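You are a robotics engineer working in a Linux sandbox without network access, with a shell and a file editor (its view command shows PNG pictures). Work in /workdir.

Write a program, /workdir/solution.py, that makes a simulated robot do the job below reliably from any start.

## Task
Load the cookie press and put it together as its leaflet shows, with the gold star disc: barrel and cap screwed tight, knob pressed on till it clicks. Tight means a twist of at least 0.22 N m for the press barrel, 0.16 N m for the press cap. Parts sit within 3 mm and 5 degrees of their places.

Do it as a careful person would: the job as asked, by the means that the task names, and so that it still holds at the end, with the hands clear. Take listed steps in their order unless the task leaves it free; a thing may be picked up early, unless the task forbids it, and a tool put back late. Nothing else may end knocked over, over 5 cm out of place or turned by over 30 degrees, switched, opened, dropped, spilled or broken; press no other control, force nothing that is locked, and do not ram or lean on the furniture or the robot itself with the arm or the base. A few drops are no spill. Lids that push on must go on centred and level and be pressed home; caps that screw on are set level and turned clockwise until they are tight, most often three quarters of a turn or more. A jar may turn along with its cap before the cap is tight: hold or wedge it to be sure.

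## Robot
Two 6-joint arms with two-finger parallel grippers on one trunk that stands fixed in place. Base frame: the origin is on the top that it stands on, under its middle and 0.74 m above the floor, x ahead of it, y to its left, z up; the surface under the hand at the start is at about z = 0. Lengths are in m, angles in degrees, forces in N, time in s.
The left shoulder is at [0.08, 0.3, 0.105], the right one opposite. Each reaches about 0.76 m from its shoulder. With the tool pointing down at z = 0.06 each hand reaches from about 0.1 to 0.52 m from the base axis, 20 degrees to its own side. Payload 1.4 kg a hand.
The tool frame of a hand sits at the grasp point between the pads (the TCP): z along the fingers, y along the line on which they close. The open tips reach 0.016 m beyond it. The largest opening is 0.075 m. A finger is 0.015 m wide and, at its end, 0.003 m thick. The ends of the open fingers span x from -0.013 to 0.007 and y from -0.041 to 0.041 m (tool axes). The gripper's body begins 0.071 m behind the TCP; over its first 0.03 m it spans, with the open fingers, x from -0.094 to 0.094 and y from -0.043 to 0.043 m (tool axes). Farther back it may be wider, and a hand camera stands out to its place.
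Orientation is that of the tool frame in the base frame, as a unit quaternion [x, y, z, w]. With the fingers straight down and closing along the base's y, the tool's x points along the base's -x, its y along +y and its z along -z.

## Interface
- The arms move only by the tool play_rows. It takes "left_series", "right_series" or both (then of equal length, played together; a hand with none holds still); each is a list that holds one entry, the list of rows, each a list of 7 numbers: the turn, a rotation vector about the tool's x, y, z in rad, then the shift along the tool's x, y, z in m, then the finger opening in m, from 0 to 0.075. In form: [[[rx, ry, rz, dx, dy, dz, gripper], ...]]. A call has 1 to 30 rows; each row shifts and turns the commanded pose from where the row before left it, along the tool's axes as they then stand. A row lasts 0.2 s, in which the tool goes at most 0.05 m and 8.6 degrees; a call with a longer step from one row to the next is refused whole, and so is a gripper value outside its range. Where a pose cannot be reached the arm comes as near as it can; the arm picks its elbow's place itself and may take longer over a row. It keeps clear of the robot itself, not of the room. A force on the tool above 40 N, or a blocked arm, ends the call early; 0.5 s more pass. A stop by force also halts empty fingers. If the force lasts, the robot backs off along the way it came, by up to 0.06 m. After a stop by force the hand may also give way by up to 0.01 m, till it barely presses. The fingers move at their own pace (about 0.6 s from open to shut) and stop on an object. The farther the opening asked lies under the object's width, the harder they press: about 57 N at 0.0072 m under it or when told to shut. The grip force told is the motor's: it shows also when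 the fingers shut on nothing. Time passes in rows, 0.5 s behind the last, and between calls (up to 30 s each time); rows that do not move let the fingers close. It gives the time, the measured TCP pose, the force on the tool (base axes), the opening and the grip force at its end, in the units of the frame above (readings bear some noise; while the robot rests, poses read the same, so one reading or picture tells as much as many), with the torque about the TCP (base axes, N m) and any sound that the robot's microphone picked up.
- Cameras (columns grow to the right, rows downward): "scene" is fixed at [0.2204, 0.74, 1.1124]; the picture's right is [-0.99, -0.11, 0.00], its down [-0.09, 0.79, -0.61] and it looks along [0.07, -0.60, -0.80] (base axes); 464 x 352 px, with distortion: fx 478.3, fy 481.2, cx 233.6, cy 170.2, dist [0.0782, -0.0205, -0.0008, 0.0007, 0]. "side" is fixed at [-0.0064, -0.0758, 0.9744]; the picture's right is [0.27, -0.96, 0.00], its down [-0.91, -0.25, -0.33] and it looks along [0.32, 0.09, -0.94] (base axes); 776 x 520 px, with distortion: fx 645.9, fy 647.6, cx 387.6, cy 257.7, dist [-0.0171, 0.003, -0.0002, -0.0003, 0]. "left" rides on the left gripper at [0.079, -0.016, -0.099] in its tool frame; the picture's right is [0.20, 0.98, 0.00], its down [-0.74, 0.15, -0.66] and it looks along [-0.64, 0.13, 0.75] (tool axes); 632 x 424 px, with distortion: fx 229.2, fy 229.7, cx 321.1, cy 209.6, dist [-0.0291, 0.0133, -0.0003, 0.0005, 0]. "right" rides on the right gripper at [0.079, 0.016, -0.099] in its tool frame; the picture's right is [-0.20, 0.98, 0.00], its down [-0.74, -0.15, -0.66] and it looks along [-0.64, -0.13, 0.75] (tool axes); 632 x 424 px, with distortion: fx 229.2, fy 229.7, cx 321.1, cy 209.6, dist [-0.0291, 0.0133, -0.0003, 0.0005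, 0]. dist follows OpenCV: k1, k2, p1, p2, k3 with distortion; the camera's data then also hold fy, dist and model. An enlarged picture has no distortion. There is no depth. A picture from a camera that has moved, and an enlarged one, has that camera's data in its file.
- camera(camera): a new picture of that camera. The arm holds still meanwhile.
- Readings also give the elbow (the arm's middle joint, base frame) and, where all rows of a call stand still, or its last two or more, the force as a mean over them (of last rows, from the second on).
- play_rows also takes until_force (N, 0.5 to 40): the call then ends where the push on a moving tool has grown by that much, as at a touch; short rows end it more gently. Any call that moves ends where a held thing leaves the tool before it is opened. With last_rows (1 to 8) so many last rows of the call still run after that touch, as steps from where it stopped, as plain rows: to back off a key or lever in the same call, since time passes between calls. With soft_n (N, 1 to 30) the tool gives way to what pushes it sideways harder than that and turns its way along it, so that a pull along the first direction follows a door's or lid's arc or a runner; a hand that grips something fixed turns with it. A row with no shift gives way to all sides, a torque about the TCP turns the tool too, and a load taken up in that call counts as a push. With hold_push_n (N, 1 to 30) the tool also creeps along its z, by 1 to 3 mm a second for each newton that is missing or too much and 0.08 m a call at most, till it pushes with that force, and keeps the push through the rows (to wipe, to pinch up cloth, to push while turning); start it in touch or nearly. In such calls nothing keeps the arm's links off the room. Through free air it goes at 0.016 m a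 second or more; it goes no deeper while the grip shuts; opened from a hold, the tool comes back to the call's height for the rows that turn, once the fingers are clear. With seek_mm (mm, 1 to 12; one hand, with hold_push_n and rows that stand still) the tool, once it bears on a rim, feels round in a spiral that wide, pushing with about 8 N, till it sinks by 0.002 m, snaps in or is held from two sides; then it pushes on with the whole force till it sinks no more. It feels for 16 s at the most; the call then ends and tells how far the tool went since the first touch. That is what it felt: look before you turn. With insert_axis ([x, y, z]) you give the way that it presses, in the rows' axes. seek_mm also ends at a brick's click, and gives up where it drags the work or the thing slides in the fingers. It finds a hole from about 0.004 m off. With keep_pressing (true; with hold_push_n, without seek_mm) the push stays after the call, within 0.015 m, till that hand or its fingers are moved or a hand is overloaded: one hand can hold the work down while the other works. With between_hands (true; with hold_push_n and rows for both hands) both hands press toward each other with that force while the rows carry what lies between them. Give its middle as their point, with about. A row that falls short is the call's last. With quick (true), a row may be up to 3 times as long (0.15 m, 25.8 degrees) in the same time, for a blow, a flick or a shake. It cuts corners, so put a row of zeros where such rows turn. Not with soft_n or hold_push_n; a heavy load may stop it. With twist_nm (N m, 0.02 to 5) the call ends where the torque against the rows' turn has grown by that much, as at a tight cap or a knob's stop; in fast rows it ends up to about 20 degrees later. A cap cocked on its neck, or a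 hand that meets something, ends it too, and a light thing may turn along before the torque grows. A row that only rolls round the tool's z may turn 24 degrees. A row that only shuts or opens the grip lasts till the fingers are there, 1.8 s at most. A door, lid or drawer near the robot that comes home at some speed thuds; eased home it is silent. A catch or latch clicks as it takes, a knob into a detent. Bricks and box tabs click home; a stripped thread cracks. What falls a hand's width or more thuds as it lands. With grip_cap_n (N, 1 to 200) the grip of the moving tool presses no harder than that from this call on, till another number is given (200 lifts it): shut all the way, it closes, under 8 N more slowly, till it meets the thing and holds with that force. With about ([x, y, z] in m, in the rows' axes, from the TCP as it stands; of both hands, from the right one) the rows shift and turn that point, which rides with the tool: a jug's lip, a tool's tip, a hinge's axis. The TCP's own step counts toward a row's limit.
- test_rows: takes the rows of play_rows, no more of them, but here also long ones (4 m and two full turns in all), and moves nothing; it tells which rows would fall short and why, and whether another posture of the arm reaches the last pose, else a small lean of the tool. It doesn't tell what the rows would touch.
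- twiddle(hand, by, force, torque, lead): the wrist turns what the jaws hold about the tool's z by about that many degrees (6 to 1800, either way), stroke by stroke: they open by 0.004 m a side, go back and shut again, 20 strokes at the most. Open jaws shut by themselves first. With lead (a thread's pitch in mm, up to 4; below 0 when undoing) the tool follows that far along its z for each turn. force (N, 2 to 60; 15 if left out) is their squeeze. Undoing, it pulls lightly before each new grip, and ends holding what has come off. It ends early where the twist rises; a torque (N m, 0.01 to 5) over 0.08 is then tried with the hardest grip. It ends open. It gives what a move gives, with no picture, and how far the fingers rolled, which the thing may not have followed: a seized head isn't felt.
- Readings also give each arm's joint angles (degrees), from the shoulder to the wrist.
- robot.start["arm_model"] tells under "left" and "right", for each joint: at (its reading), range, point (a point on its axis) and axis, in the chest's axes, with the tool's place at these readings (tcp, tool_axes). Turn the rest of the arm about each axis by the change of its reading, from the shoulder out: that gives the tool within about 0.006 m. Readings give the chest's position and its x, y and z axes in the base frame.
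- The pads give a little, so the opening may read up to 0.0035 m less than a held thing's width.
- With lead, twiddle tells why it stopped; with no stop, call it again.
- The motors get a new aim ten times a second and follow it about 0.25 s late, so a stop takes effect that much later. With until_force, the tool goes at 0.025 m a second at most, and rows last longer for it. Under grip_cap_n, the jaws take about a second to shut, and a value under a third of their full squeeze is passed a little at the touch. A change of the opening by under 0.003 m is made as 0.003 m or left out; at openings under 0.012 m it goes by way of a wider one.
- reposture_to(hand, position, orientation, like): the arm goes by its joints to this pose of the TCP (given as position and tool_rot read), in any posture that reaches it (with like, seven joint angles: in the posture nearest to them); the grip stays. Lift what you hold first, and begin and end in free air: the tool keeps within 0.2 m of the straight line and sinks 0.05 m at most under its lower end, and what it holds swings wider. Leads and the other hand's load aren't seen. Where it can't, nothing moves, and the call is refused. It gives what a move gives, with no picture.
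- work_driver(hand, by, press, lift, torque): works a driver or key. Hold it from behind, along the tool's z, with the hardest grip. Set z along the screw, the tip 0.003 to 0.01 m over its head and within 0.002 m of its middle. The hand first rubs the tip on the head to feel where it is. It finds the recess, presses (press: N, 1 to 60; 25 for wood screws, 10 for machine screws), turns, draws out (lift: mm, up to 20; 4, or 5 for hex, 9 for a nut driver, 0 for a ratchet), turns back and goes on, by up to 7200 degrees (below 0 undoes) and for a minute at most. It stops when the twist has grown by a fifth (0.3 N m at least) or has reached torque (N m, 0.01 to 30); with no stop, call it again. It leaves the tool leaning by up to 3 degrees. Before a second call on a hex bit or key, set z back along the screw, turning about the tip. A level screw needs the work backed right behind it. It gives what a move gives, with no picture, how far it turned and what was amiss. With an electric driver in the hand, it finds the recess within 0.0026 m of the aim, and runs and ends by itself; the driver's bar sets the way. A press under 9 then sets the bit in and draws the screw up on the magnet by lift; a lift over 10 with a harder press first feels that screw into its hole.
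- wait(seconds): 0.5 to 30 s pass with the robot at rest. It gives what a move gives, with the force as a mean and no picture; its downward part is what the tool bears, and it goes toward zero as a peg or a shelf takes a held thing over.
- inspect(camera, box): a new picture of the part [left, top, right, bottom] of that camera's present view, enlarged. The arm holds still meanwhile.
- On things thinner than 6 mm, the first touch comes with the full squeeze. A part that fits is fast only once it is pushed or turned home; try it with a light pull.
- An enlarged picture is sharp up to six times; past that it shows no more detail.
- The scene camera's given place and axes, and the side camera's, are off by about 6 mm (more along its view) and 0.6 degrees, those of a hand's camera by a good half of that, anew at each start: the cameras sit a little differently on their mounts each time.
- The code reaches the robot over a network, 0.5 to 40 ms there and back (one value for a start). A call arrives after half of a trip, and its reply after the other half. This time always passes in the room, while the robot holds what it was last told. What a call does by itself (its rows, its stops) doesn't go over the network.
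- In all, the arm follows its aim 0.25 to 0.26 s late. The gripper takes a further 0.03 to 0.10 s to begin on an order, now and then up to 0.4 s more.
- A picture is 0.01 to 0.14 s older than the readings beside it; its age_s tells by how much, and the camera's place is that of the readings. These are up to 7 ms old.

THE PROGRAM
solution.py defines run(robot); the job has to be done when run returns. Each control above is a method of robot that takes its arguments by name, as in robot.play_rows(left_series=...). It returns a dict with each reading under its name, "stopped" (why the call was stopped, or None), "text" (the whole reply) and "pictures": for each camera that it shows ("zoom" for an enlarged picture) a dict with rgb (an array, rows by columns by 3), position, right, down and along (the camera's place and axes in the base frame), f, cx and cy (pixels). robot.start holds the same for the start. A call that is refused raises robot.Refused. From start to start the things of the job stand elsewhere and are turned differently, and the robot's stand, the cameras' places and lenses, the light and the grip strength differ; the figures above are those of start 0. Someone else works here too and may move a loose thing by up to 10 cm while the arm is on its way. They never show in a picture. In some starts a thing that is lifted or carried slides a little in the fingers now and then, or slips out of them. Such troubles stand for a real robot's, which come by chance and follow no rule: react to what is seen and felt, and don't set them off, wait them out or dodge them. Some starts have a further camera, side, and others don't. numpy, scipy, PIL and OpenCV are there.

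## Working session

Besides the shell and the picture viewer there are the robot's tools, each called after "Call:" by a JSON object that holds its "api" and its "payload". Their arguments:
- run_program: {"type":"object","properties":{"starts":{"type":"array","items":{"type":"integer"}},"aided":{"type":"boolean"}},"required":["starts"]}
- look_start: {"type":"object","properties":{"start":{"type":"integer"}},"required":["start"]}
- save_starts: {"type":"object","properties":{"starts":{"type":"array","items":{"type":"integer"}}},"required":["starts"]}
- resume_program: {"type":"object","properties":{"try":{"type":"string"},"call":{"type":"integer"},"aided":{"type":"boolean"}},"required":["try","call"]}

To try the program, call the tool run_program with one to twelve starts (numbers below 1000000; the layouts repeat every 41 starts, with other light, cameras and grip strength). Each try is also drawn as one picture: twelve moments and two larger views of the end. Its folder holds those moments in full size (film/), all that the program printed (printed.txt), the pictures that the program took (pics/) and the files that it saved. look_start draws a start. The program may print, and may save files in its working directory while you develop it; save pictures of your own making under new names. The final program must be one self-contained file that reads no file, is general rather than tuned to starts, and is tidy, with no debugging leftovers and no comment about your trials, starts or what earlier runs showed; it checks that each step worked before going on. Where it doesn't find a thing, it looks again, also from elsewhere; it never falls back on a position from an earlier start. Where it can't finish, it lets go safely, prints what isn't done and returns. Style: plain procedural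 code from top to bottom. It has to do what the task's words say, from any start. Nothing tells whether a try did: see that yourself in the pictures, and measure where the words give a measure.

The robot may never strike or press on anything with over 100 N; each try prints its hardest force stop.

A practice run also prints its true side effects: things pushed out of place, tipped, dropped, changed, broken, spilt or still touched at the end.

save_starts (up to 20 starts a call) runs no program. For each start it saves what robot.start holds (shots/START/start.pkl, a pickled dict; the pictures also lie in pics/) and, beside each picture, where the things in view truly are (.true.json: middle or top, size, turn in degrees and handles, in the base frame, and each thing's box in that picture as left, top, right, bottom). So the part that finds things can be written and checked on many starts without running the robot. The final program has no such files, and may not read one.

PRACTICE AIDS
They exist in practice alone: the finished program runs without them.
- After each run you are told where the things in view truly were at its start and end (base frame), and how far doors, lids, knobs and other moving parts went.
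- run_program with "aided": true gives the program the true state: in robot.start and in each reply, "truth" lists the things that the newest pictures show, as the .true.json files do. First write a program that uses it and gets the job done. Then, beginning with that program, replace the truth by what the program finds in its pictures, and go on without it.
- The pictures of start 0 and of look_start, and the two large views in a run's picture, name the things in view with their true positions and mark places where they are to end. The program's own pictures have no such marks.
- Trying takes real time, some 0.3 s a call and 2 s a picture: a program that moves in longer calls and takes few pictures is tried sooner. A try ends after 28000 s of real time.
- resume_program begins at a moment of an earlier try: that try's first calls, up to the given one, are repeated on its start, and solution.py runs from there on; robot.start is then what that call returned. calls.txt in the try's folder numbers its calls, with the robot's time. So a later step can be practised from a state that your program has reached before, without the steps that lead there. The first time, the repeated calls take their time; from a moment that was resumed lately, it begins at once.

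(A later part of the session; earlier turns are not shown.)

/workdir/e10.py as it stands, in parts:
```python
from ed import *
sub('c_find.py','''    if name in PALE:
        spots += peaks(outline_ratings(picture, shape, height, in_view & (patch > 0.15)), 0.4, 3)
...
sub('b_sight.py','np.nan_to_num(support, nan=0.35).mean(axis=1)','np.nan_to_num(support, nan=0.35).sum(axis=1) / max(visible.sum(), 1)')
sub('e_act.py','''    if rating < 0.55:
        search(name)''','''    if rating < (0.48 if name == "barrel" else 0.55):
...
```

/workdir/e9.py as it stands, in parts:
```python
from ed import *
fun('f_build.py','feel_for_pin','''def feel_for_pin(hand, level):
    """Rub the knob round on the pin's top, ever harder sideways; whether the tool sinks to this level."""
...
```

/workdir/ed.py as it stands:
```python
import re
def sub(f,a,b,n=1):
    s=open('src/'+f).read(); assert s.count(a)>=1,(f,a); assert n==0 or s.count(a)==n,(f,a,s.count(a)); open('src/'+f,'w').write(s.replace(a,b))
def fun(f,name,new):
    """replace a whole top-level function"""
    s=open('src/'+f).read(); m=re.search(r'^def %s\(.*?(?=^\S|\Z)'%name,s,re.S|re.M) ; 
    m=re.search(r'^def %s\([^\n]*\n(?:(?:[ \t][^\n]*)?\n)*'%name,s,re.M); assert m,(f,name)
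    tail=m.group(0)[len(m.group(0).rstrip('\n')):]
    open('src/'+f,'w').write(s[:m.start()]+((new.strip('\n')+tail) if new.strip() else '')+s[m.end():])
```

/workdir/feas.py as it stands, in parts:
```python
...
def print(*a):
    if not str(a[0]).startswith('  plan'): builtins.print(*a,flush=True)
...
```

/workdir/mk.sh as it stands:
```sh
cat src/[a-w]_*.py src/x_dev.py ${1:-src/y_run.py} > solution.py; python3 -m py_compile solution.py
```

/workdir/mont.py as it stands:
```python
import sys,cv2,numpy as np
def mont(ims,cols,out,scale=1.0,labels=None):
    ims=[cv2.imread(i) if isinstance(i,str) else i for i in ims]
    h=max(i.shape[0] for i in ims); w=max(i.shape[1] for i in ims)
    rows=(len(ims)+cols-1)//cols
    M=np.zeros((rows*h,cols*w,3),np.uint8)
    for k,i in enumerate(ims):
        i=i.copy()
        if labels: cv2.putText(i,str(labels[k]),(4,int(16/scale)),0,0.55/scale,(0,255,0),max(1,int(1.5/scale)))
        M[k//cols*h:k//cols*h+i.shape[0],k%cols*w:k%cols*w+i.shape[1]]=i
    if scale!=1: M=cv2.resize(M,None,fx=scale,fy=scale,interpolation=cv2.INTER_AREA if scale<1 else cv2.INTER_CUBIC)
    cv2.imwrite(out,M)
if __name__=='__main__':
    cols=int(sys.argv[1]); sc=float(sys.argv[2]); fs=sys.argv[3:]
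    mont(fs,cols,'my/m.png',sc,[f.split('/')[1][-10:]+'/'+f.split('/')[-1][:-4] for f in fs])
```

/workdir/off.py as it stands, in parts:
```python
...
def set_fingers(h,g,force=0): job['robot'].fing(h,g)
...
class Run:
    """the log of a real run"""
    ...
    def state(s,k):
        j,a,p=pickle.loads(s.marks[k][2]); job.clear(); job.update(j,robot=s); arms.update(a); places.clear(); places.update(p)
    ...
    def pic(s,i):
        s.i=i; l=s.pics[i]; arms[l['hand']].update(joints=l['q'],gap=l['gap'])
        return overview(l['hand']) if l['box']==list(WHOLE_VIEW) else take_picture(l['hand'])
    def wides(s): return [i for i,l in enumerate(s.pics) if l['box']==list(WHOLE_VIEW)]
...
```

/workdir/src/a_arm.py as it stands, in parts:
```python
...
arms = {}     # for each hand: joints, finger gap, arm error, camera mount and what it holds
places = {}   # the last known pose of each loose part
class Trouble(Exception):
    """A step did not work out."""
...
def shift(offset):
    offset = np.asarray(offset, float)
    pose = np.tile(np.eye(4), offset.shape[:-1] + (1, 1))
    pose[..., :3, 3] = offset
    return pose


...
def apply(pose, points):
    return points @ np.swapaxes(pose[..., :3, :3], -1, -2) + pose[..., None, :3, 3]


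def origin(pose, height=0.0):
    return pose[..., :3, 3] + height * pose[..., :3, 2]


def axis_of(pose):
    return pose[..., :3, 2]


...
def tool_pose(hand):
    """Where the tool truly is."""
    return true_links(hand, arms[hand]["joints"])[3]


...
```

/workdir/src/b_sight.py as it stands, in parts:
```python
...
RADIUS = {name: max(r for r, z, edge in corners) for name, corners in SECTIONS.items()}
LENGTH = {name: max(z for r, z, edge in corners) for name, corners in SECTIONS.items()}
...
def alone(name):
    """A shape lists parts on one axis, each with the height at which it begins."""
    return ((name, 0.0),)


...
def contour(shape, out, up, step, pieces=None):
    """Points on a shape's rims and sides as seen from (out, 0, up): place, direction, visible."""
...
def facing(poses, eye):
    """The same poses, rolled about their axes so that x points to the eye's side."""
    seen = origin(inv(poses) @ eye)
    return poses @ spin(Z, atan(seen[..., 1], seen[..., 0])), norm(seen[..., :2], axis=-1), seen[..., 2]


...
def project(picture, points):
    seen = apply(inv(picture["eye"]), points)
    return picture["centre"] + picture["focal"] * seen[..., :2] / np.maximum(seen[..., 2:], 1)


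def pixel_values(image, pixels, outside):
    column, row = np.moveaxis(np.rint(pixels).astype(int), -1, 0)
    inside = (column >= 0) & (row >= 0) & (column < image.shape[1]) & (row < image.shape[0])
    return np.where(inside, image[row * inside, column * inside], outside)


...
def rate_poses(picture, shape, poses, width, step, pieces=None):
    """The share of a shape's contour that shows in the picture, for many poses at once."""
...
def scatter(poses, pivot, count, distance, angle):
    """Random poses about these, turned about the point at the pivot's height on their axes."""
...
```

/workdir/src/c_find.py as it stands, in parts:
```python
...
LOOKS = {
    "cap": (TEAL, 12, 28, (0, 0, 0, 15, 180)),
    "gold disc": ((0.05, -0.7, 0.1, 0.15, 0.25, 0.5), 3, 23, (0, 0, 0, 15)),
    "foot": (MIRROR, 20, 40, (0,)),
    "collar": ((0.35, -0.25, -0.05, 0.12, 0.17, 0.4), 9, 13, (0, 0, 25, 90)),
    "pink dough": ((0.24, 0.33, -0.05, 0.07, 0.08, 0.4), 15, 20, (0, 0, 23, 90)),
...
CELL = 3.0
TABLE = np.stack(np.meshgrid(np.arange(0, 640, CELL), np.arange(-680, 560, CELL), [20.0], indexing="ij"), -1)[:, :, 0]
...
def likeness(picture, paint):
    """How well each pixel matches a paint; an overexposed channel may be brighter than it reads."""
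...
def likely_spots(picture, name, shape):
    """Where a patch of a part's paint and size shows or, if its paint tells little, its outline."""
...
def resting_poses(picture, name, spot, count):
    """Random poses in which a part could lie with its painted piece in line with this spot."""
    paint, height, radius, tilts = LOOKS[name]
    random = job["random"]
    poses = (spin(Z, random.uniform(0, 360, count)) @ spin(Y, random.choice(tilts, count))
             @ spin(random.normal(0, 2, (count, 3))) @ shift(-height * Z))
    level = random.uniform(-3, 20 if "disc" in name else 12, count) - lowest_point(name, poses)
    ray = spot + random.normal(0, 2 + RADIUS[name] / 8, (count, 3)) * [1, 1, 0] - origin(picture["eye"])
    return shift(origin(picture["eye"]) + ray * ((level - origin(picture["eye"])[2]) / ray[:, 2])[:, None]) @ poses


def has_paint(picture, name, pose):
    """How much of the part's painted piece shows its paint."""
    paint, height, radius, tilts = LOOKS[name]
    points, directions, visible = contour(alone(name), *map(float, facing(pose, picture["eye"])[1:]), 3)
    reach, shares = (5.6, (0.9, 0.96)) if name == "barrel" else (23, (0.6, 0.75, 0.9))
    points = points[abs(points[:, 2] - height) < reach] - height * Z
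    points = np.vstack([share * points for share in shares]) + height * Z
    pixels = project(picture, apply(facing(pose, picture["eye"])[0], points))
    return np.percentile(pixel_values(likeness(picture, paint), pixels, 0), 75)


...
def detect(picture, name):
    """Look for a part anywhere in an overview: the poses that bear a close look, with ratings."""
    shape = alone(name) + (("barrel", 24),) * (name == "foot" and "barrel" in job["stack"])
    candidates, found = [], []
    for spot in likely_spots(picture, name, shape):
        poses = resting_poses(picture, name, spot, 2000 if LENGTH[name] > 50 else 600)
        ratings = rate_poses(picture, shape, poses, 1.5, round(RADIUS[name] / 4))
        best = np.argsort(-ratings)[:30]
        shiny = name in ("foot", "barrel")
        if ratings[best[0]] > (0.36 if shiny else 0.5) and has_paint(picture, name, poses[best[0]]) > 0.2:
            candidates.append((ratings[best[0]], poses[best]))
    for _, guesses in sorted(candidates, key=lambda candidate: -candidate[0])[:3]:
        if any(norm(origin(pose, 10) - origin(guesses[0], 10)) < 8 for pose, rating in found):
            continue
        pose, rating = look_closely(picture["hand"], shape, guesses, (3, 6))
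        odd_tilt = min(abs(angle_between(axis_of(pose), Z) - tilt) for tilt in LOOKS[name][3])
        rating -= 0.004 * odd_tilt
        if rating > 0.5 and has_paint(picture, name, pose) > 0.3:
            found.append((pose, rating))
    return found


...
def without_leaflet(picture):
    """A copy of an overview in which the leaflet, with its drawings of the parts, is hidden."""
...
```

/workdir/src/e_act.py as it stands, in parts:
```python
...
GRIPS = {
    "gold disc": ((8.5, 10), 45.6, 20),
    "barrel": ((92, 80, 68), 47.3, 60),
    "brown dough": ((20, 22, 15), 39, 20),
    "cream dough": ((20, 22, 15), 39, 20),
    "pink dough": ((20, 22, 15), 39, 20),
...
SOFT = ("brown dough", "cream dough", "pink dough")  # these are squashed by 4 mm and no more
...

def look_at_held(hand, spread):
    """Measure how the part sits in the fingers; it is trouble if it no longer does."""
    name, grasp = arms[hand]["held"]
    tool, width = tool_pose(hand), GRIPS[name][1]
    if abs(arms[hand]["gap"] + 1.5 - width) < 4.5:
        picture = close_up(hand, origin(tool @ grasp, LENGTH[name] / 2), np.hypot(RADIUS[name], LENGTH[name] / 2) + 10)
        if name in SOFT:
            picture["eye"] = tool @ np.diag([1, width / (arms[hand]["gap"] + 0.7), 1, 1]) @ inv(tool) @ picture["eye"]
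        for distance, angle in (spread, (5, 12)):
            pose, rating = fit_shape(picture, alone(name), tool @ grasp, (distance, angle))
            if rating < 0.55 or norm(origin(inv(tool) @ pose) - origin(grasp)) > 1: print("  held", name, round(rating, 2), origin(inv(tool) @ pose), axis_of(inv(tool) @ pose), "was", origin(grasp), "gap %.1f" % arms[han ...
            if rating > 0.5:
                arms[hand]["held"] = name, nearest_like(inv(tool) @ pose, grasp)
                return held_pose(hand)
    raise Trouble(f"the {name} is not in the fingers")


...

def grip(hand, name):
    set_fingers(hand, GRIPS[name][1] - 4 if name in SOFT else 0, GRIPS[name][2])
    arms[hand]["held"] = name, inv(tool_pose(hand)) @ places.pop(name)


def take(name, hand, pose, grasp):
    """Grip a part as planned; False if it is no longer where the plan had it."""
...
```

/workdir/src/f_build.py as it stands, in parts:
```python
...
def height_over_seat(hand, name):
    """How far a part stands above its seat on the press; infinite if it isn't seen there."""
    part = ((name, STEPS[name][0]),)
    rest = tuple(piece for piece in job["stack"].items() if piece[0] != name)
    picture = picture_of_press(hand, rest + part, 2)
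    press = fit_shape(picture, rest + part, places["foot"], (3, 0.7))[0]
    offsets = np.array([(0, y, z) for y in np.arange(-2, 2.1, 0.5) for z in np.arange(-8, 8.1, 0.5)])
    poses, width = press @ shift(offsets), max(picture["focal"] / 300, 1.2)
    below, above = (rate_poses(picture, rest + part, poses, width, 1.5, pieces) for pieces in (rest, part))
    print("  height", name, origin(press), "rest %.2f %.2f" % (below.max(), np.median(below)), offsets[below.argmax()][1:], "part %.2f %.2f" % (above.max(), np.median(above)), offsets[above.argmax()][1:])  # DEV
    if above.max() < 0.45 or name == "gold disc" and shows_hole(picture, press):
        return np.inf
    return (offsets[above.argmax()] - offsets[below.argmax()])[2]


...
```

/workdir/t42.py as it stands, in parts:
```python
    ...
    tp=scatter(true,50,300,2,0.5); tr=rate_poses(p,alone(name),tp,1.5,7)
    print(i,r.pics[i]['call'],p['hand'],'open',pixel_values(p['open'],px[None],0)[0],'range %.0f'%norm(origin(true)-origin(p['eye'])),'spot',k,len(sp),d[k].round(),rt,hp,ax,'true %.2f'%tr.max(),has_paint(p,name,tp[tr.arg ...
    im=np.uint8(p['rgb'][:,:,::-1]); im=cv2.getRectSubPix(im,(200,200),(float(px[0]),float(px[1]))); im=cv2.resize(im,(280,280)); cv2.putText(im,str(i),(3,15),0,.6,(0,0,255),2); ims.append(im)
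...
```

View /workdir/my/m.png

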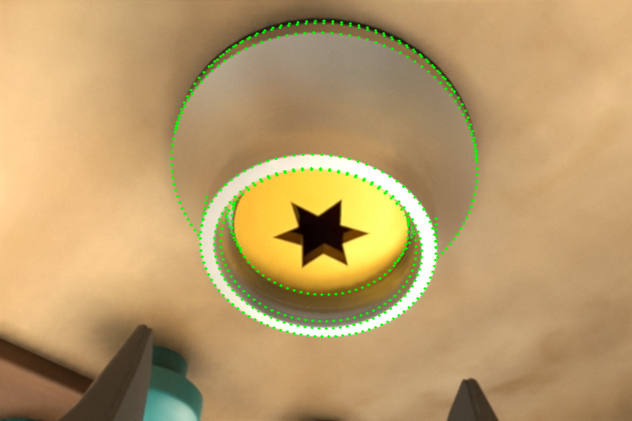

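```bash
cd /workdir && cat > t44.py <<'EOF'
from off import *
def old(picture,name,pose):
    paint, height, radius, tilts = LOOKS[name]
    points, directions, visible = contour(alone(name), *map(float, facing(pose, picture["eye"])[1:]), 3)
    points = points[abs(points[:, 2] - height) < 6] - height * Z
    points = np.vstack([share * points for share in (0.6, 0.75, 0.9)]) + height * Z
    pixels = project(picture, apply(facing(pose, picture["eye"])[0], points))
    return np.percentile(pixel_values(likeness(picture, paint), pixels, 0), 75)
for d in sys.argv[1:]:
    r=Run(d); r.state(0); P=places['barrel']; out=[]
    for i in r.wides():
        if r.pics[i]['call']>r.marks[0][0]: break
        p=r.pic(i); arms[p['hand']]['wood'].pop()
        px=project(p,np.array([origin(P,17),origin(P,90)]))
        if not pixel_values(p['open'],px,0).all() or apply(inv(p['eye']),origin(P)[None])[0,2]<0: continue
        p=without_leaflet(p); sp=np.array(likely_spots(p,'barrel',alone('barrel'))); dd=norm((sp-origin(P,17))[:,:2],axis=1)
        if dd.min()>30: out.append('nospot'); continue
        poses=resting_poses(p,'barrel',sp[dd.argmin()],2000); ra=rate_poses(p,alone('barrel'),poses,1.5,7); b=poses[ra.argmax()]
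        ok=norm(origin(b,52)-origin(P,52))<14
        out.append('%s%.2f(%.1f>%.1f n%d)'%('' if ok else 'X',ra.max(),old(p,'barrel',b),has_paint(p,'barrel',b),len(sp)))
    print(d,' '.join(out))
EOF
python3 t44.py $(ls runs | grep -E '^04[123]')
```

```text
041_start11 X0.33(0.1>0.1 n6) nospot 0.36(0.5>0.4 n6) 0.42(0.7>0.6 n6) nospot X0.37(0.1>0.1 n7) nospot
041_start44 X0.44(0.5>0.3 n6) 0.41(0.3>0.2 n7) nospot 0.50(0.5>0.5 n6) 0.50(0.6>0.5 n6) X0.43(0.1>0.0 n6)
041_start45 0.33(0.6>0.4 n6) 0.51(0.7>0.6 n6) 0.55(0.5>0.7 n6) X0.42(0.6>0.3 n7) 0.47(0.6>0.4 n7) 0.46(0.5>0.3 n6)
041_start57 0.48(0.3>0.4 n7) X0.48(0.9>0.5 n6) 0.47(0.7>0.6 n6) X0.37(0.1>0.0 n6) X0.44(0.6>0.3 n7) 0.46(0.6>0.4 n7) X0.59(0.2>0.5 n7)
041_start6 0.43(0.5>0.5 n7) 0.37(0.5>0.3 n7) 0.48(0.6>0.5 n6) 0.43(0.4>0.1 n7) 0.53(0.6>0.2 n6)
041_start64 0.36(0.3>0.2 n6) 0.45(0.3>0.4 n7) 0.41(0.5>0.5 n6)
042_start10 X0.38(0.2>0.2 n6) X0.40(0.2>0.3 n6) 0.40(0.4>0.4 n6) X0.37(0.1>0.1 n6)
042_start12 nospot nospot X0.35(0.1>0.1 n6) 0.37(0.7>0.7 n6) 0.46(0.8>0.7 n6) nospot nospot X0.44(0.1>0.1 n8)
042_start13 0.49(0.2>0.3 n8) 0.45(0.4>0.6 n6) X0.44(0.5>0.3 n6) 0.46(0.3>0.5 n7) X0.46(0.5>0.5 n6) 0.45(0.4>0.6 n6) 0.52(0.8>0.7 n7) 0.52(0.0>0.0 n6)
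042_start14 nospot nospot 0.45(0.7>0.5 n6) 0.38(0.6>0.4 n6) nospot nospot nospot nospot
042_start8 0.50(0.8>0.5 n6) 0.53(0.6>0.7 n7) 0.45(0.7>0.7 n6) X0.44(0.2>0.1 n6) nospot 0.56(0.7>0.7 n7) 0.55(0.7>0.7 n7) nospot
042_start9 X0.33(0.4>0.4 n6) 0.58(0.6>0.4 n6) 0.40(0.6>0.7 n6) 0.49(0.8>0.8 n7)
043_start17 X0.35(0.2>0.1 n6) nospot 0.46(0.7>0.4 n6) 0.42(0.8>0.7 n6) nospot nospot X0.37(0.1>0.1 n6)
043_start18 X0.38(0.6>0.3 n6) 0.46(0.7>0.5 n7) X0.45(0.5>0.4 n7) 0.45(0.7>0.6 n7)
043_start20 0.53(0.8>0.6 n6) 0.43(0.6>0.5 n6) 0.34(0.5>0.3 n6) X0.51(0.6>0.2 n7) 0.52(0.7>0.5 n6) 0.60(0.8>0.7 n6) 0.51(0.4>0.3 n6)
043_start21 X0.44(0.3>0.1 n6) X0.48(0.8>0.7 n6) X0.38(0.6>0.5 n6) 0.59(0.7>0.6 n7) 0.47(0.8>0.7 n6) 0.46(0.6>0.6 n7)
043_start22 0.48(0.5>0.6 n6) 0.49(0.6>0.6 n7) 0.45(0.6>0.6 n6) 0.50(0.8>0.8 n6) X0.34(0.2>0.1 n6) 0.55(0.7>0.7 n6)
043_start24 nospot X0.42(0.6>0.5 n6) 0.38(0.5>0.5 n6) X0.40(0.1>0.5 n6) nospot 0.48(0.6>0.7 n6) nospot nospot
```

```bash
cd /workdir && cat > e11.py <<'EOF'
from ed import *
sub('c_find.py','''    reach, shares = (5.6, (0.9, 0.96)) if name == "barrel" else (23, (0.6, 0.75, 0.9))
    points = points[abs(points[:, 2] - height) < reach] - height * Z
''','''    shares = (0.9, 0.96) if name == "barrel" and abs(axis_of(pose)[2]) > 0.7 else (0.6, 0.75, 0.9)
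    points = points[abs(points[:, 2] - height) < (5.6 if name == "barrel" else 23)] - height * Z
''')
sub('f_build.py','''    offsets = np.array([(0, y, z) for y in np.arange(-2, 2.1, 0.5) for z in np.arange(-8, 8.1, 0.5)])
''','''    highest = 5 if name == "gold disc" else 8  # any higher, the foot's rim would pass for the disc's
    offsets = np.array([(0, y, z) for y in np.arange(-2, 2.1, 0.5) for z in np.arange(-8, highest + 0.1, 0.5)])
''')
fun('e_act.py','grip','''def grip(hand, name):
    set_fingers(hand, GRIPS[name][1] - 4 if name in SOFT else 0, GRIPS[name][2])
    if not fits_gap(hand, name):
        raise Trouble(f"the fingers have not closed on the {name}")
    arms[hand]["held"] = name, inv(tool_pose(hand)) @ places.pop(name)
''')
sub('e_act.py','''    if abs(arms[hand]["gap"] + 1.5 - width) < 4.5:
''','''    if fits_gap(hand, name):
''')
sub('e_act.py','''def look_at_held(''','''def fits_gap(hand, name):
    return abs(arms[hand]["gap"] + 1.5 - GRIPS[name][1]) < 4.5


def look_at_held(''')
EOF
python3 e11.py
cat > t45.py <<'EOF'
from off import *
ims=[]
for d in sys.argv[1:]:
    r=Run(d); r.state(0); P=places['barrel']
    for i in r.wides():
        if r.pics[i]['call']>r.marks[0][0]: break
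        p=r.pic(i); arms[p['hand']]['wood'].pop()
        px=project(p,np.array([origin(P,17),origin(P,90)]))
        if not pixel_values(p['open'],px,0).all() or apply(inv(p['eye']),origin(P)[None])[0,2]<0: continue
        p=without_leaflet(p); sp=np.array(likely_spots(p,'barrel',alone('barrel'))); dd=norm((sp-origin(P,17))[:,:2],axis=1)
        paint,height,radius,_=LOOKS['barrel']; fa=cv2.remap(likeness(p,paint),np.float32(project(p,TABLE)),None,cv2.INTER_LINEAR)
        patch,ground=(cv2.GaussianBlur(fa,(0,0),s*radius/CELL) for s in (0.6,1.3)); sc=patch-0.8*ground
        near=norm((TABLE-origin(P,17))[...,:2],axis=-1)<25
        tp=scatter(P,50,400,2,1.5); tr=rate_poses(p,alone('barrel'),tp,1.5,7).max()
        print(d,i,'range %.0f'%norm(origin(P,17)-origin(p['eye'])),'d %.0f k %d'%(dd.min(),dd.argmin()),'score %.3f'%sc[near].max(),'others',np.array([sc[tuple(np.int32((s[:2]-TABLE[0,0,:2])/CELL))] for s in sp]),'true %.2f'%tr)
        im=np.uint8(p['rgb'][:,:,::-1]*(0.5+0.5*p['open'][...,None])); im=cv2.getRectSubPix(im,(130,130),tuple(map(float,px.mean(0)))); im=cv2.resize(im,(200,200)); cv2.putText(im,str(i),(3,15),0,.6,(0,0,255),2); ims.append(im)
while len(ims)%7: ims.append(0*ims[0])
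cv2.imwrite('my/m.png',np.vstack([np.hstack(ims[k:k+7]) for k in range(0,len(ims),7)]))
EOF
python3 t45.py 041_start11 042_start12 042_start14
```

```text
041_start11 3 range 409 d 19 k 4 score 0.098 others [0.31 0.29 0.27 0.14 0.1  0.06] true 0.65
041_start11 14 range 527 d 122 k 5 score 0.160 others [0.13 0.09 0.08 0.06 0.05 0.04] true 0.63
041_start11 39 range 357 d 16 k 0 score 0.196 others [0.2  0.14 0.07 0.07 0.06 0.06] true 0.54
041_start11 46 range 336 d 14 k 0 score 0.203 others [0.2  0.07 0.06 0.05 0.05 0.04] true 0.62
041_start11 54 range 614 d 133 k 1 score 0.069 others [0.2  0.12 0.06 0.06 0.06 0.06] true 0.59
041_start11 63 range 499 d 18 k 3 score 0.149 others [0.17 0.09 0.06 0.05 0.05 0.05 0.01] true 0.51
041_start11 76 range 465 d 37 k 0 score 0.168 others [0.19 0.1  0.07 0.07 0.06 0.06] true 0.57
042_start12 3 range 543 d 32 k 4 score 0.072 others [0.36 0.35 0.14 0.06 0.05 0.05] true 0.53
042_start12 15 range 609 d 113 k 0 score 0.058 others [ 0.33  0.23  0.13  0.05  0.05  0.05  0.05 -0.  ] true 0.51
042_start12 39 range 420 d 19 k 4 score 0.204 others [0.41 0.29 0.24 0.08 0.07 0.05] true 0.57
042_start12 51 range 412 d 26 k 1 score 0.282 others [0.43 0.29 0.24 0.07 0.05 0.05] true 0.52
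042_start12 57 range 389 d 27 k 0 score 0.270 others [0.28 0.27 0.07 0.07 0.06 0.05] true 0.60
042_start12 63 range 671 d 185 k 0 score 0.054 others [0.19 0.12 0.06 0.05 0.05 0.04] true 0.60
042_start12 67 range 564 d 102 k 0 score 0.058 others [0.31 0.21 0.07 0.05 0.04 0.03 0.15] true 0.60
042_start12 79 range 509 d 22 k 3 score 0.077 others [0.35 0.13 0.09 0.08 0.07 0.06 0.26 0.01] true 0.60
042_start14 3 range 606 d 289 k 1 score 0.198 others [0.16 0.16 0.05 0.05 0.05 0.04] true 0.62
042_start14 18 range 708 d 307 k 1 score 0.169 others [0.4  0.39 0.04 0.04 0.04 0.04 0.04] true 0.69
042_start14 55 range 439 d 21 k 1 score 0.256 others [0.36 0.26 0.07 0.05 0.05 0.04] true 0.68
042_start14 61 range 370 d 21 k 0 score 0.250 others [0.25 0.07 0.05 0.05 0.04 0.04] true 0.67
042_start14 66 range 784 d 305 k 1 score 0.187 others [0.38 0.35 0.06 0.06 0.06 0.06] true 0.62
042_start14 77 range 659 d 303 k 1 score 0.188 others [0.42 0.37 0.05 0.04 0.04 0.03 0.02] true 0.60
042_start14 85 range 612 d 306 k 1 score 0.194 others [0.41 0.35 0.05 0.05 0.05 0.04 0.03] true 0.68
042_start14 92 range 806 d 372 k 0 score 0.217 others [0.34 0.07 0.05 0.05 0.04 0.04] true 0.54
```

View /workdir/my/m.png

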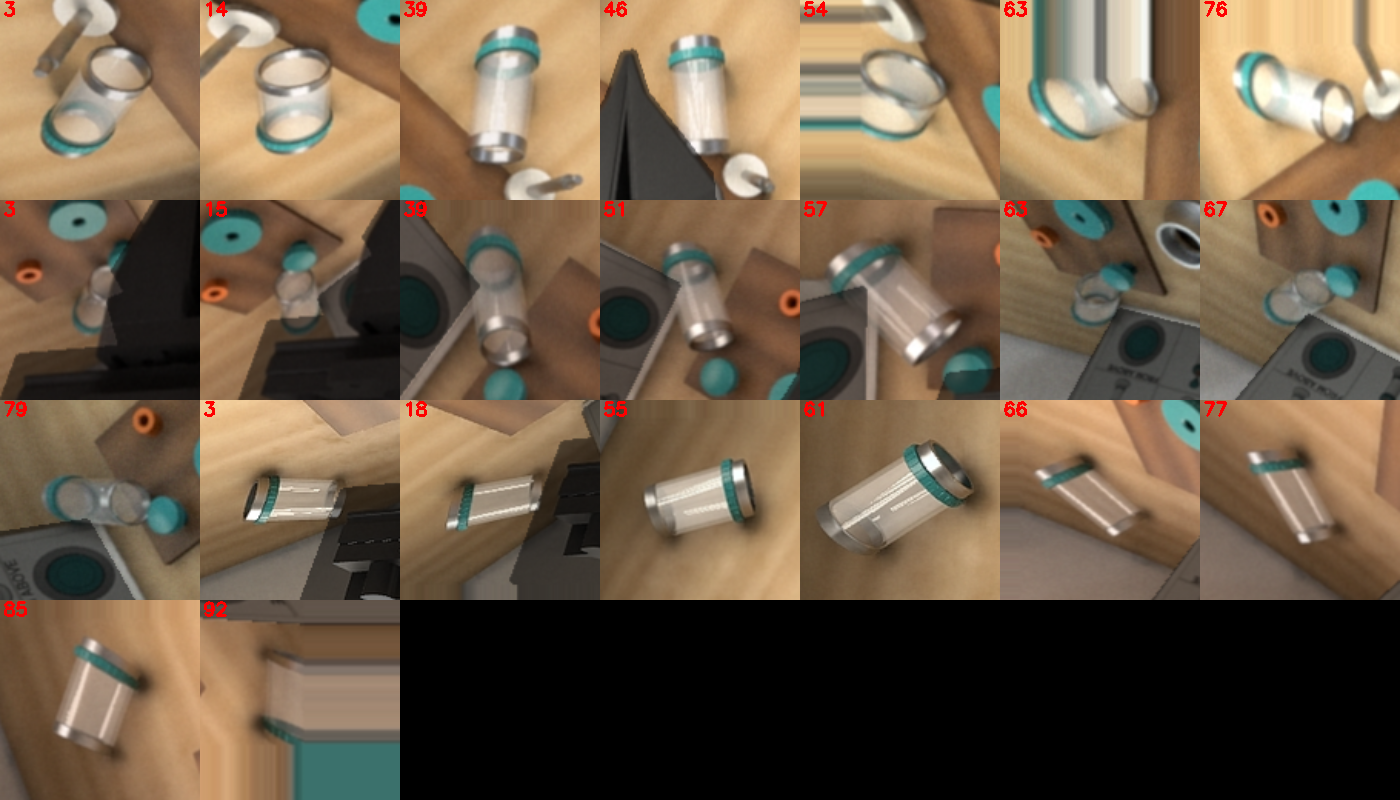

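```bash
cd /workdir && cat > e12.py <<'EOF'
from ed import *
sub('c_find.py','''    ray = spot + random.normal(0, 2 + RADIUS[name] / 8, (count, 3)) * [1, 1, 0] - origin(picture["eye"])
    return shift(origin(picture["eye"]) + ray * ((level - origin(picture["eye"])[2]) / ray[:, 2])[:, None]) @ poses
''','''    spreads = random.choice((5, 14, 14), (count, 1)) if name == "barrel" else 2 + RADIUS[name] / 8
    eye = origin(picture["eye"])
    rays = spot + spreads * random.normal(size=(count, 3)) * [1, 1, 0] - eye
    return shift(eye + rays * (level[:, None] - eye[2]) / rays[:, 2:]) @ poses


def rough_fit(picture, name, shape, spot):
    """The resting poses at a spot that suit an overview best, and the first one's rating."""
    poses, step = resting_poses(picture, name, spot, 2000 if LENGTH[name] > 50 else 600), round(RADIUS[name] / 4)
    for spread in (5, 3, 2) * (name == "barrel"):
        ratings = rate_poses(picture, shape, poses, 0.6 * spread, step)
        poses = scatter(poses[np.argsort(-ratings)[:40]], LENGTH[name] / 2, 20, spread, spread)
    ratings = rate_poses(picture, shape, poses, 1.5, step)
    return poses[np.argsort(-ratings)[:30]], ratings.max()
''')
sub('c_find.py','''        poses = resting_poses(picture, name, spot, 2000 if LENGTH[name] > 50 else 600)
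        ratings = rate_poses(picture, shape, poses, 1.5, round(RADIUS[name] / 4))
        best = np.argsort(-ratings)[:30]
        shiny = name in ("foot", "barrel")
        if ratings[best[0]] > (0.36 if shiny else 0.5) and has_paint(picture, name, poses[best[0]]) > 0.2:
            candidates.append((ratings[best[0]], poses[best]))
''','''        guesses, rating = rough_fit(picture, name, shape, spot)
        if rating > (0.4 if name in ("foot", "barrel") else 0.5) and has_paint(picture, name, guesses[0]) > 0.2:
            candidates.append((rating, guesses))
''')
EOF
python3 e12.py
cat > t44.py <<'EOF'
from off import *
for d in sys.argv[1:]:
    r=Run(d); r.state(0); P=places['barrel']; out=[]; t=time.time(); n=0
    for i in r.wides():
        if r.pics[i]['call']>r.marks[0][0]: break
        p=r.pic(i); arms[p['hand']]['wood'].pop()
        px=project(p,np.array([origin(P,17),origin(P,90)]))
        if not pixel_values(p['open'],px,0).all() or apply(inv(p['eye']),origin(P)[None])[0,2]<0 or norm(origin(P,17)-origin(p['eye']))>520: continue
        p=without_leaflet(p); c=[]; n+=1
        for sp in likely_spots(p,'barrel',alone('barrel')):
            g,ra=rough_fit(p,'barrel',alone('barrel'),sp); hp=has_paint(p,'barrel',g[0])
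            ok=norm(origin(g[0],52)-origin(P,52))<20 and axis_of(g[0])@axis_of(P)>0.9
            if ra>0.4 and hp>0.2: c.append((ra,'' if ok else 'x'))
        out.append('['+' '.join('%s%.2f'%(o,ra) for ra,o in sorted(c)[::-1][:4])+']')
    print(d,' '.join(out),'%.1fs'%((time.time()-t)/max(n,1)))
EOF
python3 t44.py $(ls runs | grep -E '^04[12]') & python3 t44.py $(ls runs | grep -E '^043') > my/o.txt; wait; cat my/o.txt
```

```text
041_start11 [0.62 0.61] [0.52] [0.61] [] [] 1.1s
041_start44 [0.59 x0.40] [0.57 0.57] [0.64 0.62 x0.42 x0.41] [0.63 0.63] 1.0s
041_start45 [0.52 0.48 x0.44] [0.65 0.61 x0.43] [0.60 x0.41] [0.65 x0.40] [0.62 x0.44] [0.64 x0.46] 1.1s
041_start57 [0.54] [0.62] [0.59] [] [0.52] [0.55 x0.45 x0.42] [0.62 0.61 0.60] 1.1s
041_start6 [0.64 x0.42] [0.63] [0.65] [0.61 x0.45 x0.42] [0.69 x0.46 x0.44] 1.2s
041_start64 [0.62] [0.61 0.60 x0.50 x0.49] [0.65 0.64] 1.1s
042_start10 [0.57 0.56 x0.43] [0.68 0.65 x0.44] [0.59] [] 1.0s
042_start12 [0.58 0.56 x0.47] [0.55 x0.40] [0.57] [x0.45 x0.45] 1.0s
042_start13 [0.52 0.52 x0.42] [0.66 x0.43] [0.56 x0.45] [0.58] [0.52] [0.52 x0.49 x0.47] [0.69] [0.59] 1.1s
042_start14 [0.67] [0.65] 1.0s
042_start8 [0.62] [0.61] [0.61] [] [0.61 0.60 x0.44] [0.64 0.60 x0.45] 1.2s
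042_start9 [0.66 x0.43 x0.43] [0.72 0.71] [0.62 x0.47] [0.64] 1.1s
043_start17 [0.64 0.60 x0.47] [0.54] [0.55] [] 1.1s
043_start18 [0.57 0.56] [0.60 x0.47 x0.42] [0.56 0.51 x0.48 x0.48] [0.53 x0.45 x0.43] 1.2s
043_start20 [0.61 x0.42] [0.64 x0.47] [0.61] [0.61 x0.42] [0.66] [0.67 x0.43] [0.65] 1.0s
043_start21 [0.54 x0.42] [0.55] [0.50 x0.41] [0.66 0.65 x0.43] [0.59] [0.65 0.64 x0.43] 1.0s
043_start22 [0.63 0.61 x0.44] [0.59 x0.41] [0.70 0.68 x0.43] [0.60 x0.41] [0.61] 1.1s
043_start24 [x0.54] [0.57 x0.42] [0.57 0.57] [0.60 0.57] [x0.56 x0.53] [0.56] 1.0s
```

```bash
cd /workdir && python3 - <<'EOF'
from ed import *
sub('c_find.py','''        if rating > (0.4 if name in ("foot", "barrel") else 0.5) and has_paint(picture, name, guesses[0]) > 0.2:
''','''        least = {"foot": 0.36, "barrel": 0.46}.get(name, 0.5)
        if rating > least and has_paint(picture, name, guesses[0]) > 0.2:
''')
EOF
sh mk.sh; grep -n "def search" -A24 src/e_act.py
```

```text
89:def search(name):
90-    """Find a part again: from where the busy hand is, then from the views over the table."""
91-    last = origin(places.get(name, tool_pose(job["busy"]))) * [1, 1, 0]
92-    views = [(hand, posture(hand, view)) for hand in job["free"] for view in VIEWS]
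93-    eyes = [true_links(hand, joints)[3] @ MOUNT[hand] @ spin(X, 20) for hand, joints in views]
94-    order = np.argsort([angle_between(axis_of(eye), last - origin(eye)) + norm(last - origin(eye)) / 8
95-                        for eye in eyes])
96-    best, best_rating = None, 0.0
97-    for hand, joints in [(job["busy"], None)] + [views[k] for k in order]:
98-        if joints is not None:
99-            if clearance(hand, joints, arms[hand]["gap"]) < 15:
100-                continue
101-            travel(hand, joints)
102-        for pose, rating in detect(without_leaflet(overview(hand)), name):
103-            if rating > best_rating and is_resting(name, pose) and not is_taken(name, pose):
104-                best, best_rating = pose, rating
105-        if best_rating > 0.62:
106-            break
107-    if best is None:
108-        raise Trouble(f"the {name} is nowhere to be seen")
109-    places[name] = above_table(name, best)
110-    print("  found", name, origin(best), axis_of(best), round(best_rating, 2))  # DEV
111-
112-
113-def fits_gap(hand, name):
```

Call:
{"api": "run_program", "payload": {"starts": [25,26,27,28,29,30]}}

```text
start 25: the program ran to its end; ended at 734 s after 612 calls; force stops 0; side effects: press cocoa broken; picture: runs/044_start25/film.png
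truly, at the start (base frame, m): cookie press foot middle [0.394, -0.061, 0.017], turned -75.0 degrees; gold star disc middle [0.355, 0.08, 0.02], turned -90.0 degrees; brown dough round middle [0.235, 0.22, 0.017], turned 41.0 degrees; cream dough round middle [0.355, 0.16, 0.022], turned -90.0 degrees; pink dough round middle [0.492, 0.212, 0.017], turned 7.0 degrees; press plunger middle [0.511, -0.378, 0.042], turned 68.0 degrees; orange stop collar middle [0.309, -0.313, 0.017], turned 151.0 degrees; press barrel middle [0.417, -0.344, 0.035], turned -89.0 degrees; press cap middle [0.312, -0.231, 0.018], turned -145.0 degrees; plunger knob middle [0.279, -0.047, 0.015], turned 178.0 degrees; press parts board middle [0.355, -0.28, 0.005], turned -90.0 degrees; dough board middle [0.355, 0.12, 0.009], turned -90.0 degrees; black cross disc middle [0.437, 0.08, 0.02], turned -90.0 degrees; silver sun disc middle [0.273, 0.08, 0.02], turned -90.0 degrees; cookie press leaflet middle [0.621, -0.09, 0.133], turned -92.0 degrees
truly, at the end (base frame, m): cookie press foot middle [0.408, -0.045, 0.017], turned -149.0 degrees; gold star disc middle [0.408, -0.046, 0.022], turned 175.0 degrees; brown dough round middle [0.408, -0.044, 0.13], turned -58.0 degrees; cream dough round middle [0.355, 0.16, 0.022], turned -90.0 degrees; pink dough round middle [0.492, 0.212, 0.017], turned 7.0 degrees; press plunger middle [0.511, -0.378, 0.042], turned 68.0 degrees; orange stop collar middle [0.309, -0.313, 0.017], turned 151.0 degrees; press barrel middle [0.408, -0.045, 0.077], turned -58.0 degrees; press cap middle [0.312, -0.231, 0.018], turned -145.0 degrees; plunger knob middle [0.279, -0.047, 0.015], turned 178.0 degrees; press parts board middle [0.355, -0.28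, 0.005], turned -90.0 degrees; dough board middle [0.355, 0.12, 0.009], turned -90.0 degrees; silver sun disc middle [0.273, 0.08, 0.02], turned -90.0 degrees; black cross disc middle [0.437, 0.08, 0.02], turned -90.0 degrees
[443] trouble: the brown dough is not in its seat
[445] trouble: there is no way to get at the press
[464] trouble: the brown dough is not in the fingers
[465] trouble: the brown dough is not in the fingers
[491] trouble: the brown dough is not in the fingers
[492] trouble: the brown dough is not in the fingers
[535] trouble: the brown dough is nowhere to be seen
[572] trouble: the brown dough is nowhere to be seen
[608] trouble: the brown dough is nowhere to be seen
[612] not done: brown dough, cream dough, pink dough, plunger, cap, collar, knob

start 26: the program ran to its end; ended at 922 s after 843 calls; force stops 0; side effects: none; picture: runs/044_start26/film.png
truly, at the start (base frame, m): cookie press foot middle [0.322, -0.005, 0.017], turned -59.0 degrees; gold star disc middle [0.355, 0.18, 0.02], turned -90.0 degrees; brown dough round middle [0.327, 0.103, 0.012], turned 34.0 degrees; cream dough round middle [0.387, 0.241, 0.022], turned 168.0 degrees; pink dough round middle [0.429, 0.314, 0.019], turned -175.0 degrees; press plunger middle [0.18, -0.082, 0.042], turned 95.0 degrees; orange stop collar middle [0.35, -0.23, 0.017], turned -90.0 degrees; press barrel middle [0.415, -0.23, 0.036], turned -45.0 degrees; press cap middle [0.35, -0.145, 0.018], turned -90.0 degrees; plunger knob middle [0.252, -0.231, 0.025], turned -87.0 degrees; dough board middle [0.355, 0.22, 0.009], turned -90.0 degrees; black cross disc middle [0.437, 0.18, 0.02], turned -90.0 degrees; press parts board middle [0.355, -0.18,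 0.005], turned -90.0 degrees; silver sun disc middle [0.273, 0.18, 0.02], turned -90.0 degrees; cookie press leaflet middle [0.62, 0.065, 0.133], turned -90.0 degrees
truly, at the end (base frame, m): cookie press foot middle [0.304, 0.01, 0.017], turned 126.0 degrees; gold star disc middle [0.305, 0.009, 0.022], turned 101.0 degrees; brown dough round middle [0.305, 0.01, 0.036], turned 72.0 degrees; cream dough round middle [0.305, 0.01, 0.06], turned 125.0 degrees; pink dough round middle [0.304, 0.01, 0.084], turned 65.0 degrees; press plunger middle [0.304, 0.01, 0.137], turned 123.0 degrees; orange stop collar middle [0.304, 0.01, 0.142], turned -12.0 degrees; press barrel middle [0.304, 0.01, 0.076], turned -121.0 degrees; press cap middle [0.304, 0.01, 0.127], turned 126.0 degrees; plunger knob middle [0.304, 0.01, 0.183], turned -89.0 degrees; dough board middle [0.355, 0.22, 0.009], turned -90.0 degrees; silver sun disc middle [0.273, 0.18, 0.02], turned -90.0 degrees; press parts board middle [0.355, -0.18, 0.005], turned -90.0 degrees; black cross disc middle [0.437, 0.18, 0.02], turned -90.0 degrees; yellow t-shirt middle [0.147, -0.794, 0.026], its own corners (two of the hem, then the upper outer ends) [[0.033, -0.815, 0.002], [0.114, -0.815, 0.001], [0.165, -0.737, 0.004], [0.151, -0.799, 0.027]], the middle of its top edge [0.058, -0.759, 0.004], 23% lying open
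[843] the cookie press is loaded and put together

start 27: the program ran to its end; ended at 881 s after 835 calls; force stops 0; side effects: press vanilla broken; picture: runs/044_start27/film.png
truly, at the start (base frame, m): cookie press foot middle [0.342, -0.05, 0.017], turned -55.0 degrees; gold star disc middle [0.292, 0.121, 0.02], turned -91.0 degrees; brown dough round middle [0.233, 0.262, 0.017], turned 171.0 degrees; cream dough round middle [0.331, 0.205, 0.022], turned 27.0 degrees; pink dough round middle [0.304, 0.288, 0.012], turned -84.0 degrees; press plunger middle [0.454, -0.296, 0.042], turned -106.0 degrees; orange stop collar middle [0.3, -0.28, 0.017], turned -90.0 degrees; press barrel middle [0.215, -0.097, 0.029], turned 96.0 degrees; press cap middle [0.349, -0.194, 0.018], turned -135.0 degrees; plunger knob middle [0.207, -0.339, 0.015], turned 43.0 degrees; press parts board middle [0.305, -0.23, 0.005], turned -90.0 degrees; black cross disc middle [0.374, 0.12, 0.02], turned -91.0 degrees; dough board middle [0.293, 0.161, 0.009], turned -91.0 degrees; silver sun disc middle [0.21, 0.122, 0.02], turned -91.0 degrees; cookie press leaflet middle [0.559, -0.006, 0.133], turned -87.0 degrees
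truly, at the end (base frame, m): cookie press foot middle [0.34, -0.044, 0.017], turned -83.0 degrees; gold star disc middle [0.341, -0.044, 0.022], turned -140.0 degrees; brown dough round middle [0.341, -0.044, 0.036], turned 40.0 degrees; cream dough round middle [0.341, -0.043, 0.06], turned -3.0 degrees; pink dough round middle [0.341, -0.044, 0.084], turned -108.0 degrees; press plunger middle [0.341, -0.044, 0.137], turned -85.0 degrees; orange stop collar middle [0.341, -0.045, 0.142], turned -19.0 degrees; press barrel middle [0.34, -0.044, 0.076], turned -144.0 degrees; press cap middle [0.34, -0.044, 0.127], turned 35.0 degrees; plunger knob middle [0.341, -0.044, 0.183], turned -171.0 degrees; press parts board middle [0.305, -0.23, 0.005], turned -90.0 degrees; dough board middle [0.293, 0.161, 0.009], turned -91.0 degrees; silver sun disc middle [0.21, 0.122, 0.02], turned -91.0 degrees; black cross disc middle [0.374, 0.12, 0.02], turned -91.0 degrees
truly, parts that move: white pizza box right side turns from 90 (shut) to 0 (open) degrees: 0 at the start, 0 to 0 on the way, 0 at the end
[835] the cookie press is loaded and put together

start 28: the program ran to its end; ended at 925 s after 846 calls; force stops 0; side effects: none; picture: runs/044_start28/film.png
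truly, at the start (base frame, m): cookie press foot middle [0.377, -0.156, 0.017], turned 102.0 degrees; gold star disc middle [0.355, 0.03, 0.02], turned -90.0 degrees; brown dough round middle [0.335, 0.193, 0.012], turned -35.0 degrees; cream dough round middle [0.314, 0.103, 0.022], turned -64.0 degrees; pink dough round middle [0.282, -0.066, 0.012], turned 156.0 degrees; press plunger middle [0.258, -0.366, 0.052], turned -66.0 degrees; orange stop collar middle [0.319, -0.38, 0.017], turned -120.0 degrees; press barrel middle [0.307, -0.472, 0.026], turned 178.0 degrees; press cap middle [0.35, -0.295, 0.018], turned -90.0 degrees; plunger knob middle [0.489, -0.452, 0.015], turned 87.0 degrees; press parts board middle [0.355, -0.33, 0.005], turned -90.0 degrees; dough board middle [0.355, 0.07, 0.009], turned -90.0 degrees; black cross disc middle [0.437, 0.03, 0.02], turned -90.0 degrees; cookie press leaflet middle [0.624, -0.116, 0.133], turned -91.0 degrees; silver sun disc middle [0.273, 0.03, 0.02], turned -90.0 degrees
truly, at the end (base frame, m): cookie press foot middle [0.379, -0.15, 0.017], turned 31.0 degrees; gold star disc middle [0.379, -0.15, 0.022], turned 171.0 degrees; brown dough round middle [0.38, -0.15, 0.036], turned -59.0 degrees; cream dough round middle [0.38, -0.149, 0.06], turned -99.0 degrees; pink dough round middle [0.38, -0.15, 0.084], turned 132.0 degrees; press plunger middle [0.379, -0.15, 0.137], turned 2.0 degrees; orange stop collar middle [0.38, -0.15, 0.142], turned -58.0 degrees; press barrel middle [0.379, -0.15, 0.076], turned -19.0 degrees; press cap middle [0.379, -0.15, 0.127], turned 123.0 degrees; plunger knob middle [0.379, -0.15, 0.183], turned -180.0 degrees; press parts board middle [0.355, -0.33, 0.005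], turned -90.0 degrees; dough board middle [0.355, 0.07, 0.009], turned -90.0 degrees; silver sun disc middle [0.273, 0.03, 0.02], turned -90.0 degrees
[173] trouble: the barrel is not in the fingers
[173] trouble: the barrel is not in the fingers
[846] the cookie press is loaded and put together

start 29: the program ran to its end; ended at 957 s after 904 calls; force stops 0; side effects: none; picture: runs/044_start29/film.png
truly, at the start (base frame, m): cookie press foot middle [0.324, -0.06, 0.017], turned -57.0 degrees; gold star disc middle [0.341, 0.07, 0.02], turned -92.0 degrees; brown dough round middle [0.206, 0.148, 0.018], turned -114.0 degrees; cream dough round middle [0.344, 0.15, 0.022], turned -92.0 degrees; pink dough round middle [0.279, 0.225, 0.012], turned -163.0 degrees; press plunger middle [0.461, -0.389, 0.045], turned -131.0 degrees; orange stop collar middle [0.35, -0.33, 0.017], turned -90.0 degrees; press barrel middle [0.183, -0.169, 0.026], turned 56.0 degrees; press cap middle [0.35, -0.245, 0.018], turned -90.0 degrees; plunger knob middle [0.285, -0.167, 0.015], turned -44.0 degrees; press parts board middle [0.355, -0.28, 0.005], turned -90.0 degrees; dough board middle [0.343, 0.11, 0.009], turned -92.0 degrees; black cross disc middle [0.423, 0.067, 0.02], turned -92.0 degrees; cookie press leaflet middle [0.607, -0.105, 0.133], turned -87.0 degrees; silver sun disc middle [0.259, 0.073, 0.02], turned -92.0 degrees
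truly, at the end (base frame, m): cookie press foot middle [0.333, -0.047, 0.017], turned -92.0 degrees; gold star disc middle [0.332, -0.047, 0.022], turned -134.0 degrees; brown dough round middle [0.332, -0.047, 0.036], turned 142.0 degrees; cream dough round middle [0.333, -0.048, 0.06], turned -144.0 degrees; pink dough round middle [0.333, -0.047, 0.084], turned 175.0 degrees; press plunger middle [0.333, -0.048, 0.137], turned -34.0 degrees; orange stop collar middle [0.333, -0.048, 0.142], turned -34.0 degrees; press barrel middle [0.333, -0.047, 0.076], turned -172.0 degrees; press cap middle [0.333, -0.047, 0.127], turned 115.0 degrees; plunger knob middle [0.333, -0.048, 0.183], turned -70.0 degrees; press parts board middle [0.355, -0.28, 0.005], turned -90.0 degrees; dough board middle [0.343, 0.11, 0.009], turned -92.0 degrees; silver sun disc middle [0.259, 0.073, 0.02], turned -92.0 degrees; black cross disc middle [0.423, 0.067, 0.02], turned -92.0 degrees
[495] trouble: the pink dough is not in its seat
[497] trouble: there is no way to get at the press
[510] trouble: the fingers have not closed on the pink dough
[513] trouble: there is no way to get at the press
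[530] trouble: the pink dough is not in the fingers
[532] trouble: the pink dough is not in the fingers
[904] the cookie press is loaded and put together

start 30: the program ran to its end; ended at 927 s after 831 calls; force stops 0; side effects: none; picture: runs/044_start30/film.png
truly, at the start (base frame, m): cookie press foot middle [0.283, 0.013, 0.017], turned 152.0 degrees; gold star disc middle [0.305, 0.18, 0.02], turned -90.0 degrees; brown dough round middle [0.463, 0.301, 0.012], turned -65.0 degrees; cream dough round middle [0.305, 0.26, 0.022], turned -90.0 degrees; pink dough round middle [0.222, 0.263, 0.022], turned -173.0 degrees; press plunger middle [0.221, -0.128, 0.052], turned 154.0 degrees; orange stop collar middle [0.3, -0.23, 0.017], turned -90.0 degrees; press barrel middle [0.131, -0.078, 0.026], turned -17.0 degrees; press cap middle [0.311, -0.166, 0.018], turned -171.0 degrees; plunger knob middle [0.334, -0.29, 0.015], turned -180.0 degrees; black cross disc middle [0.387, 0.18, 0.02], turned -90.0 degrees; dough board middle [0.305, 0.22, 0.009], turned -90.0 degrees; press parts board middle [0.305, -0.18, 0.005], turned -90.0 degrees; silver sun disc middle [0.223, 0.18, 0.02], turned -90.0 degrees; cookie press leaflet middle [0.556, 0.0, 0.133], turned -90.0 degrees
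truly, at the end (base frame, m): cookie press foot middle [0.267, -0.005, 0.017], turned 79.0 degrees; gold star disc middle [0.266, -0.004, 0.022], turned 157.0 degrees; brown dough round middle [0.266, -0.005, 0.036], turned -131.0 degrees; cream dough round middle [0.267, -0.005, 0.06], turned -131.0 degrees; pink dough round middle [0.267, -0.004, 0.084], turned 170.0 degrees; press plunger middle [0.266, -0.005, 0.137], turned 162.0 degrees; orange stop collar middle [0.267, -0.005, 0.142], turned -44.0 degrees; press barrel middle [0.267, -0.005, 0.076], turned 35.0 degrees; press cap middle [0.267, -0.005, 0.127], turned 21.0 degrees; plunger knob middle [0.266, -0.005, 0.183], turned -164.0 degrees; dough board middle [0.305, 0.22, 0.009], turned -90.0 degrees; silver sun disc middle [0.223, 0.18, 0.02], turned -90.0 degrees; press parts board middle [0.305, -0.18, 0.005], turned -90.0 degrees; black cross disc middle [0.387, 0.18, 0.02], turned -90.0 degrees
[831] the cookie press is loaded and put together
```

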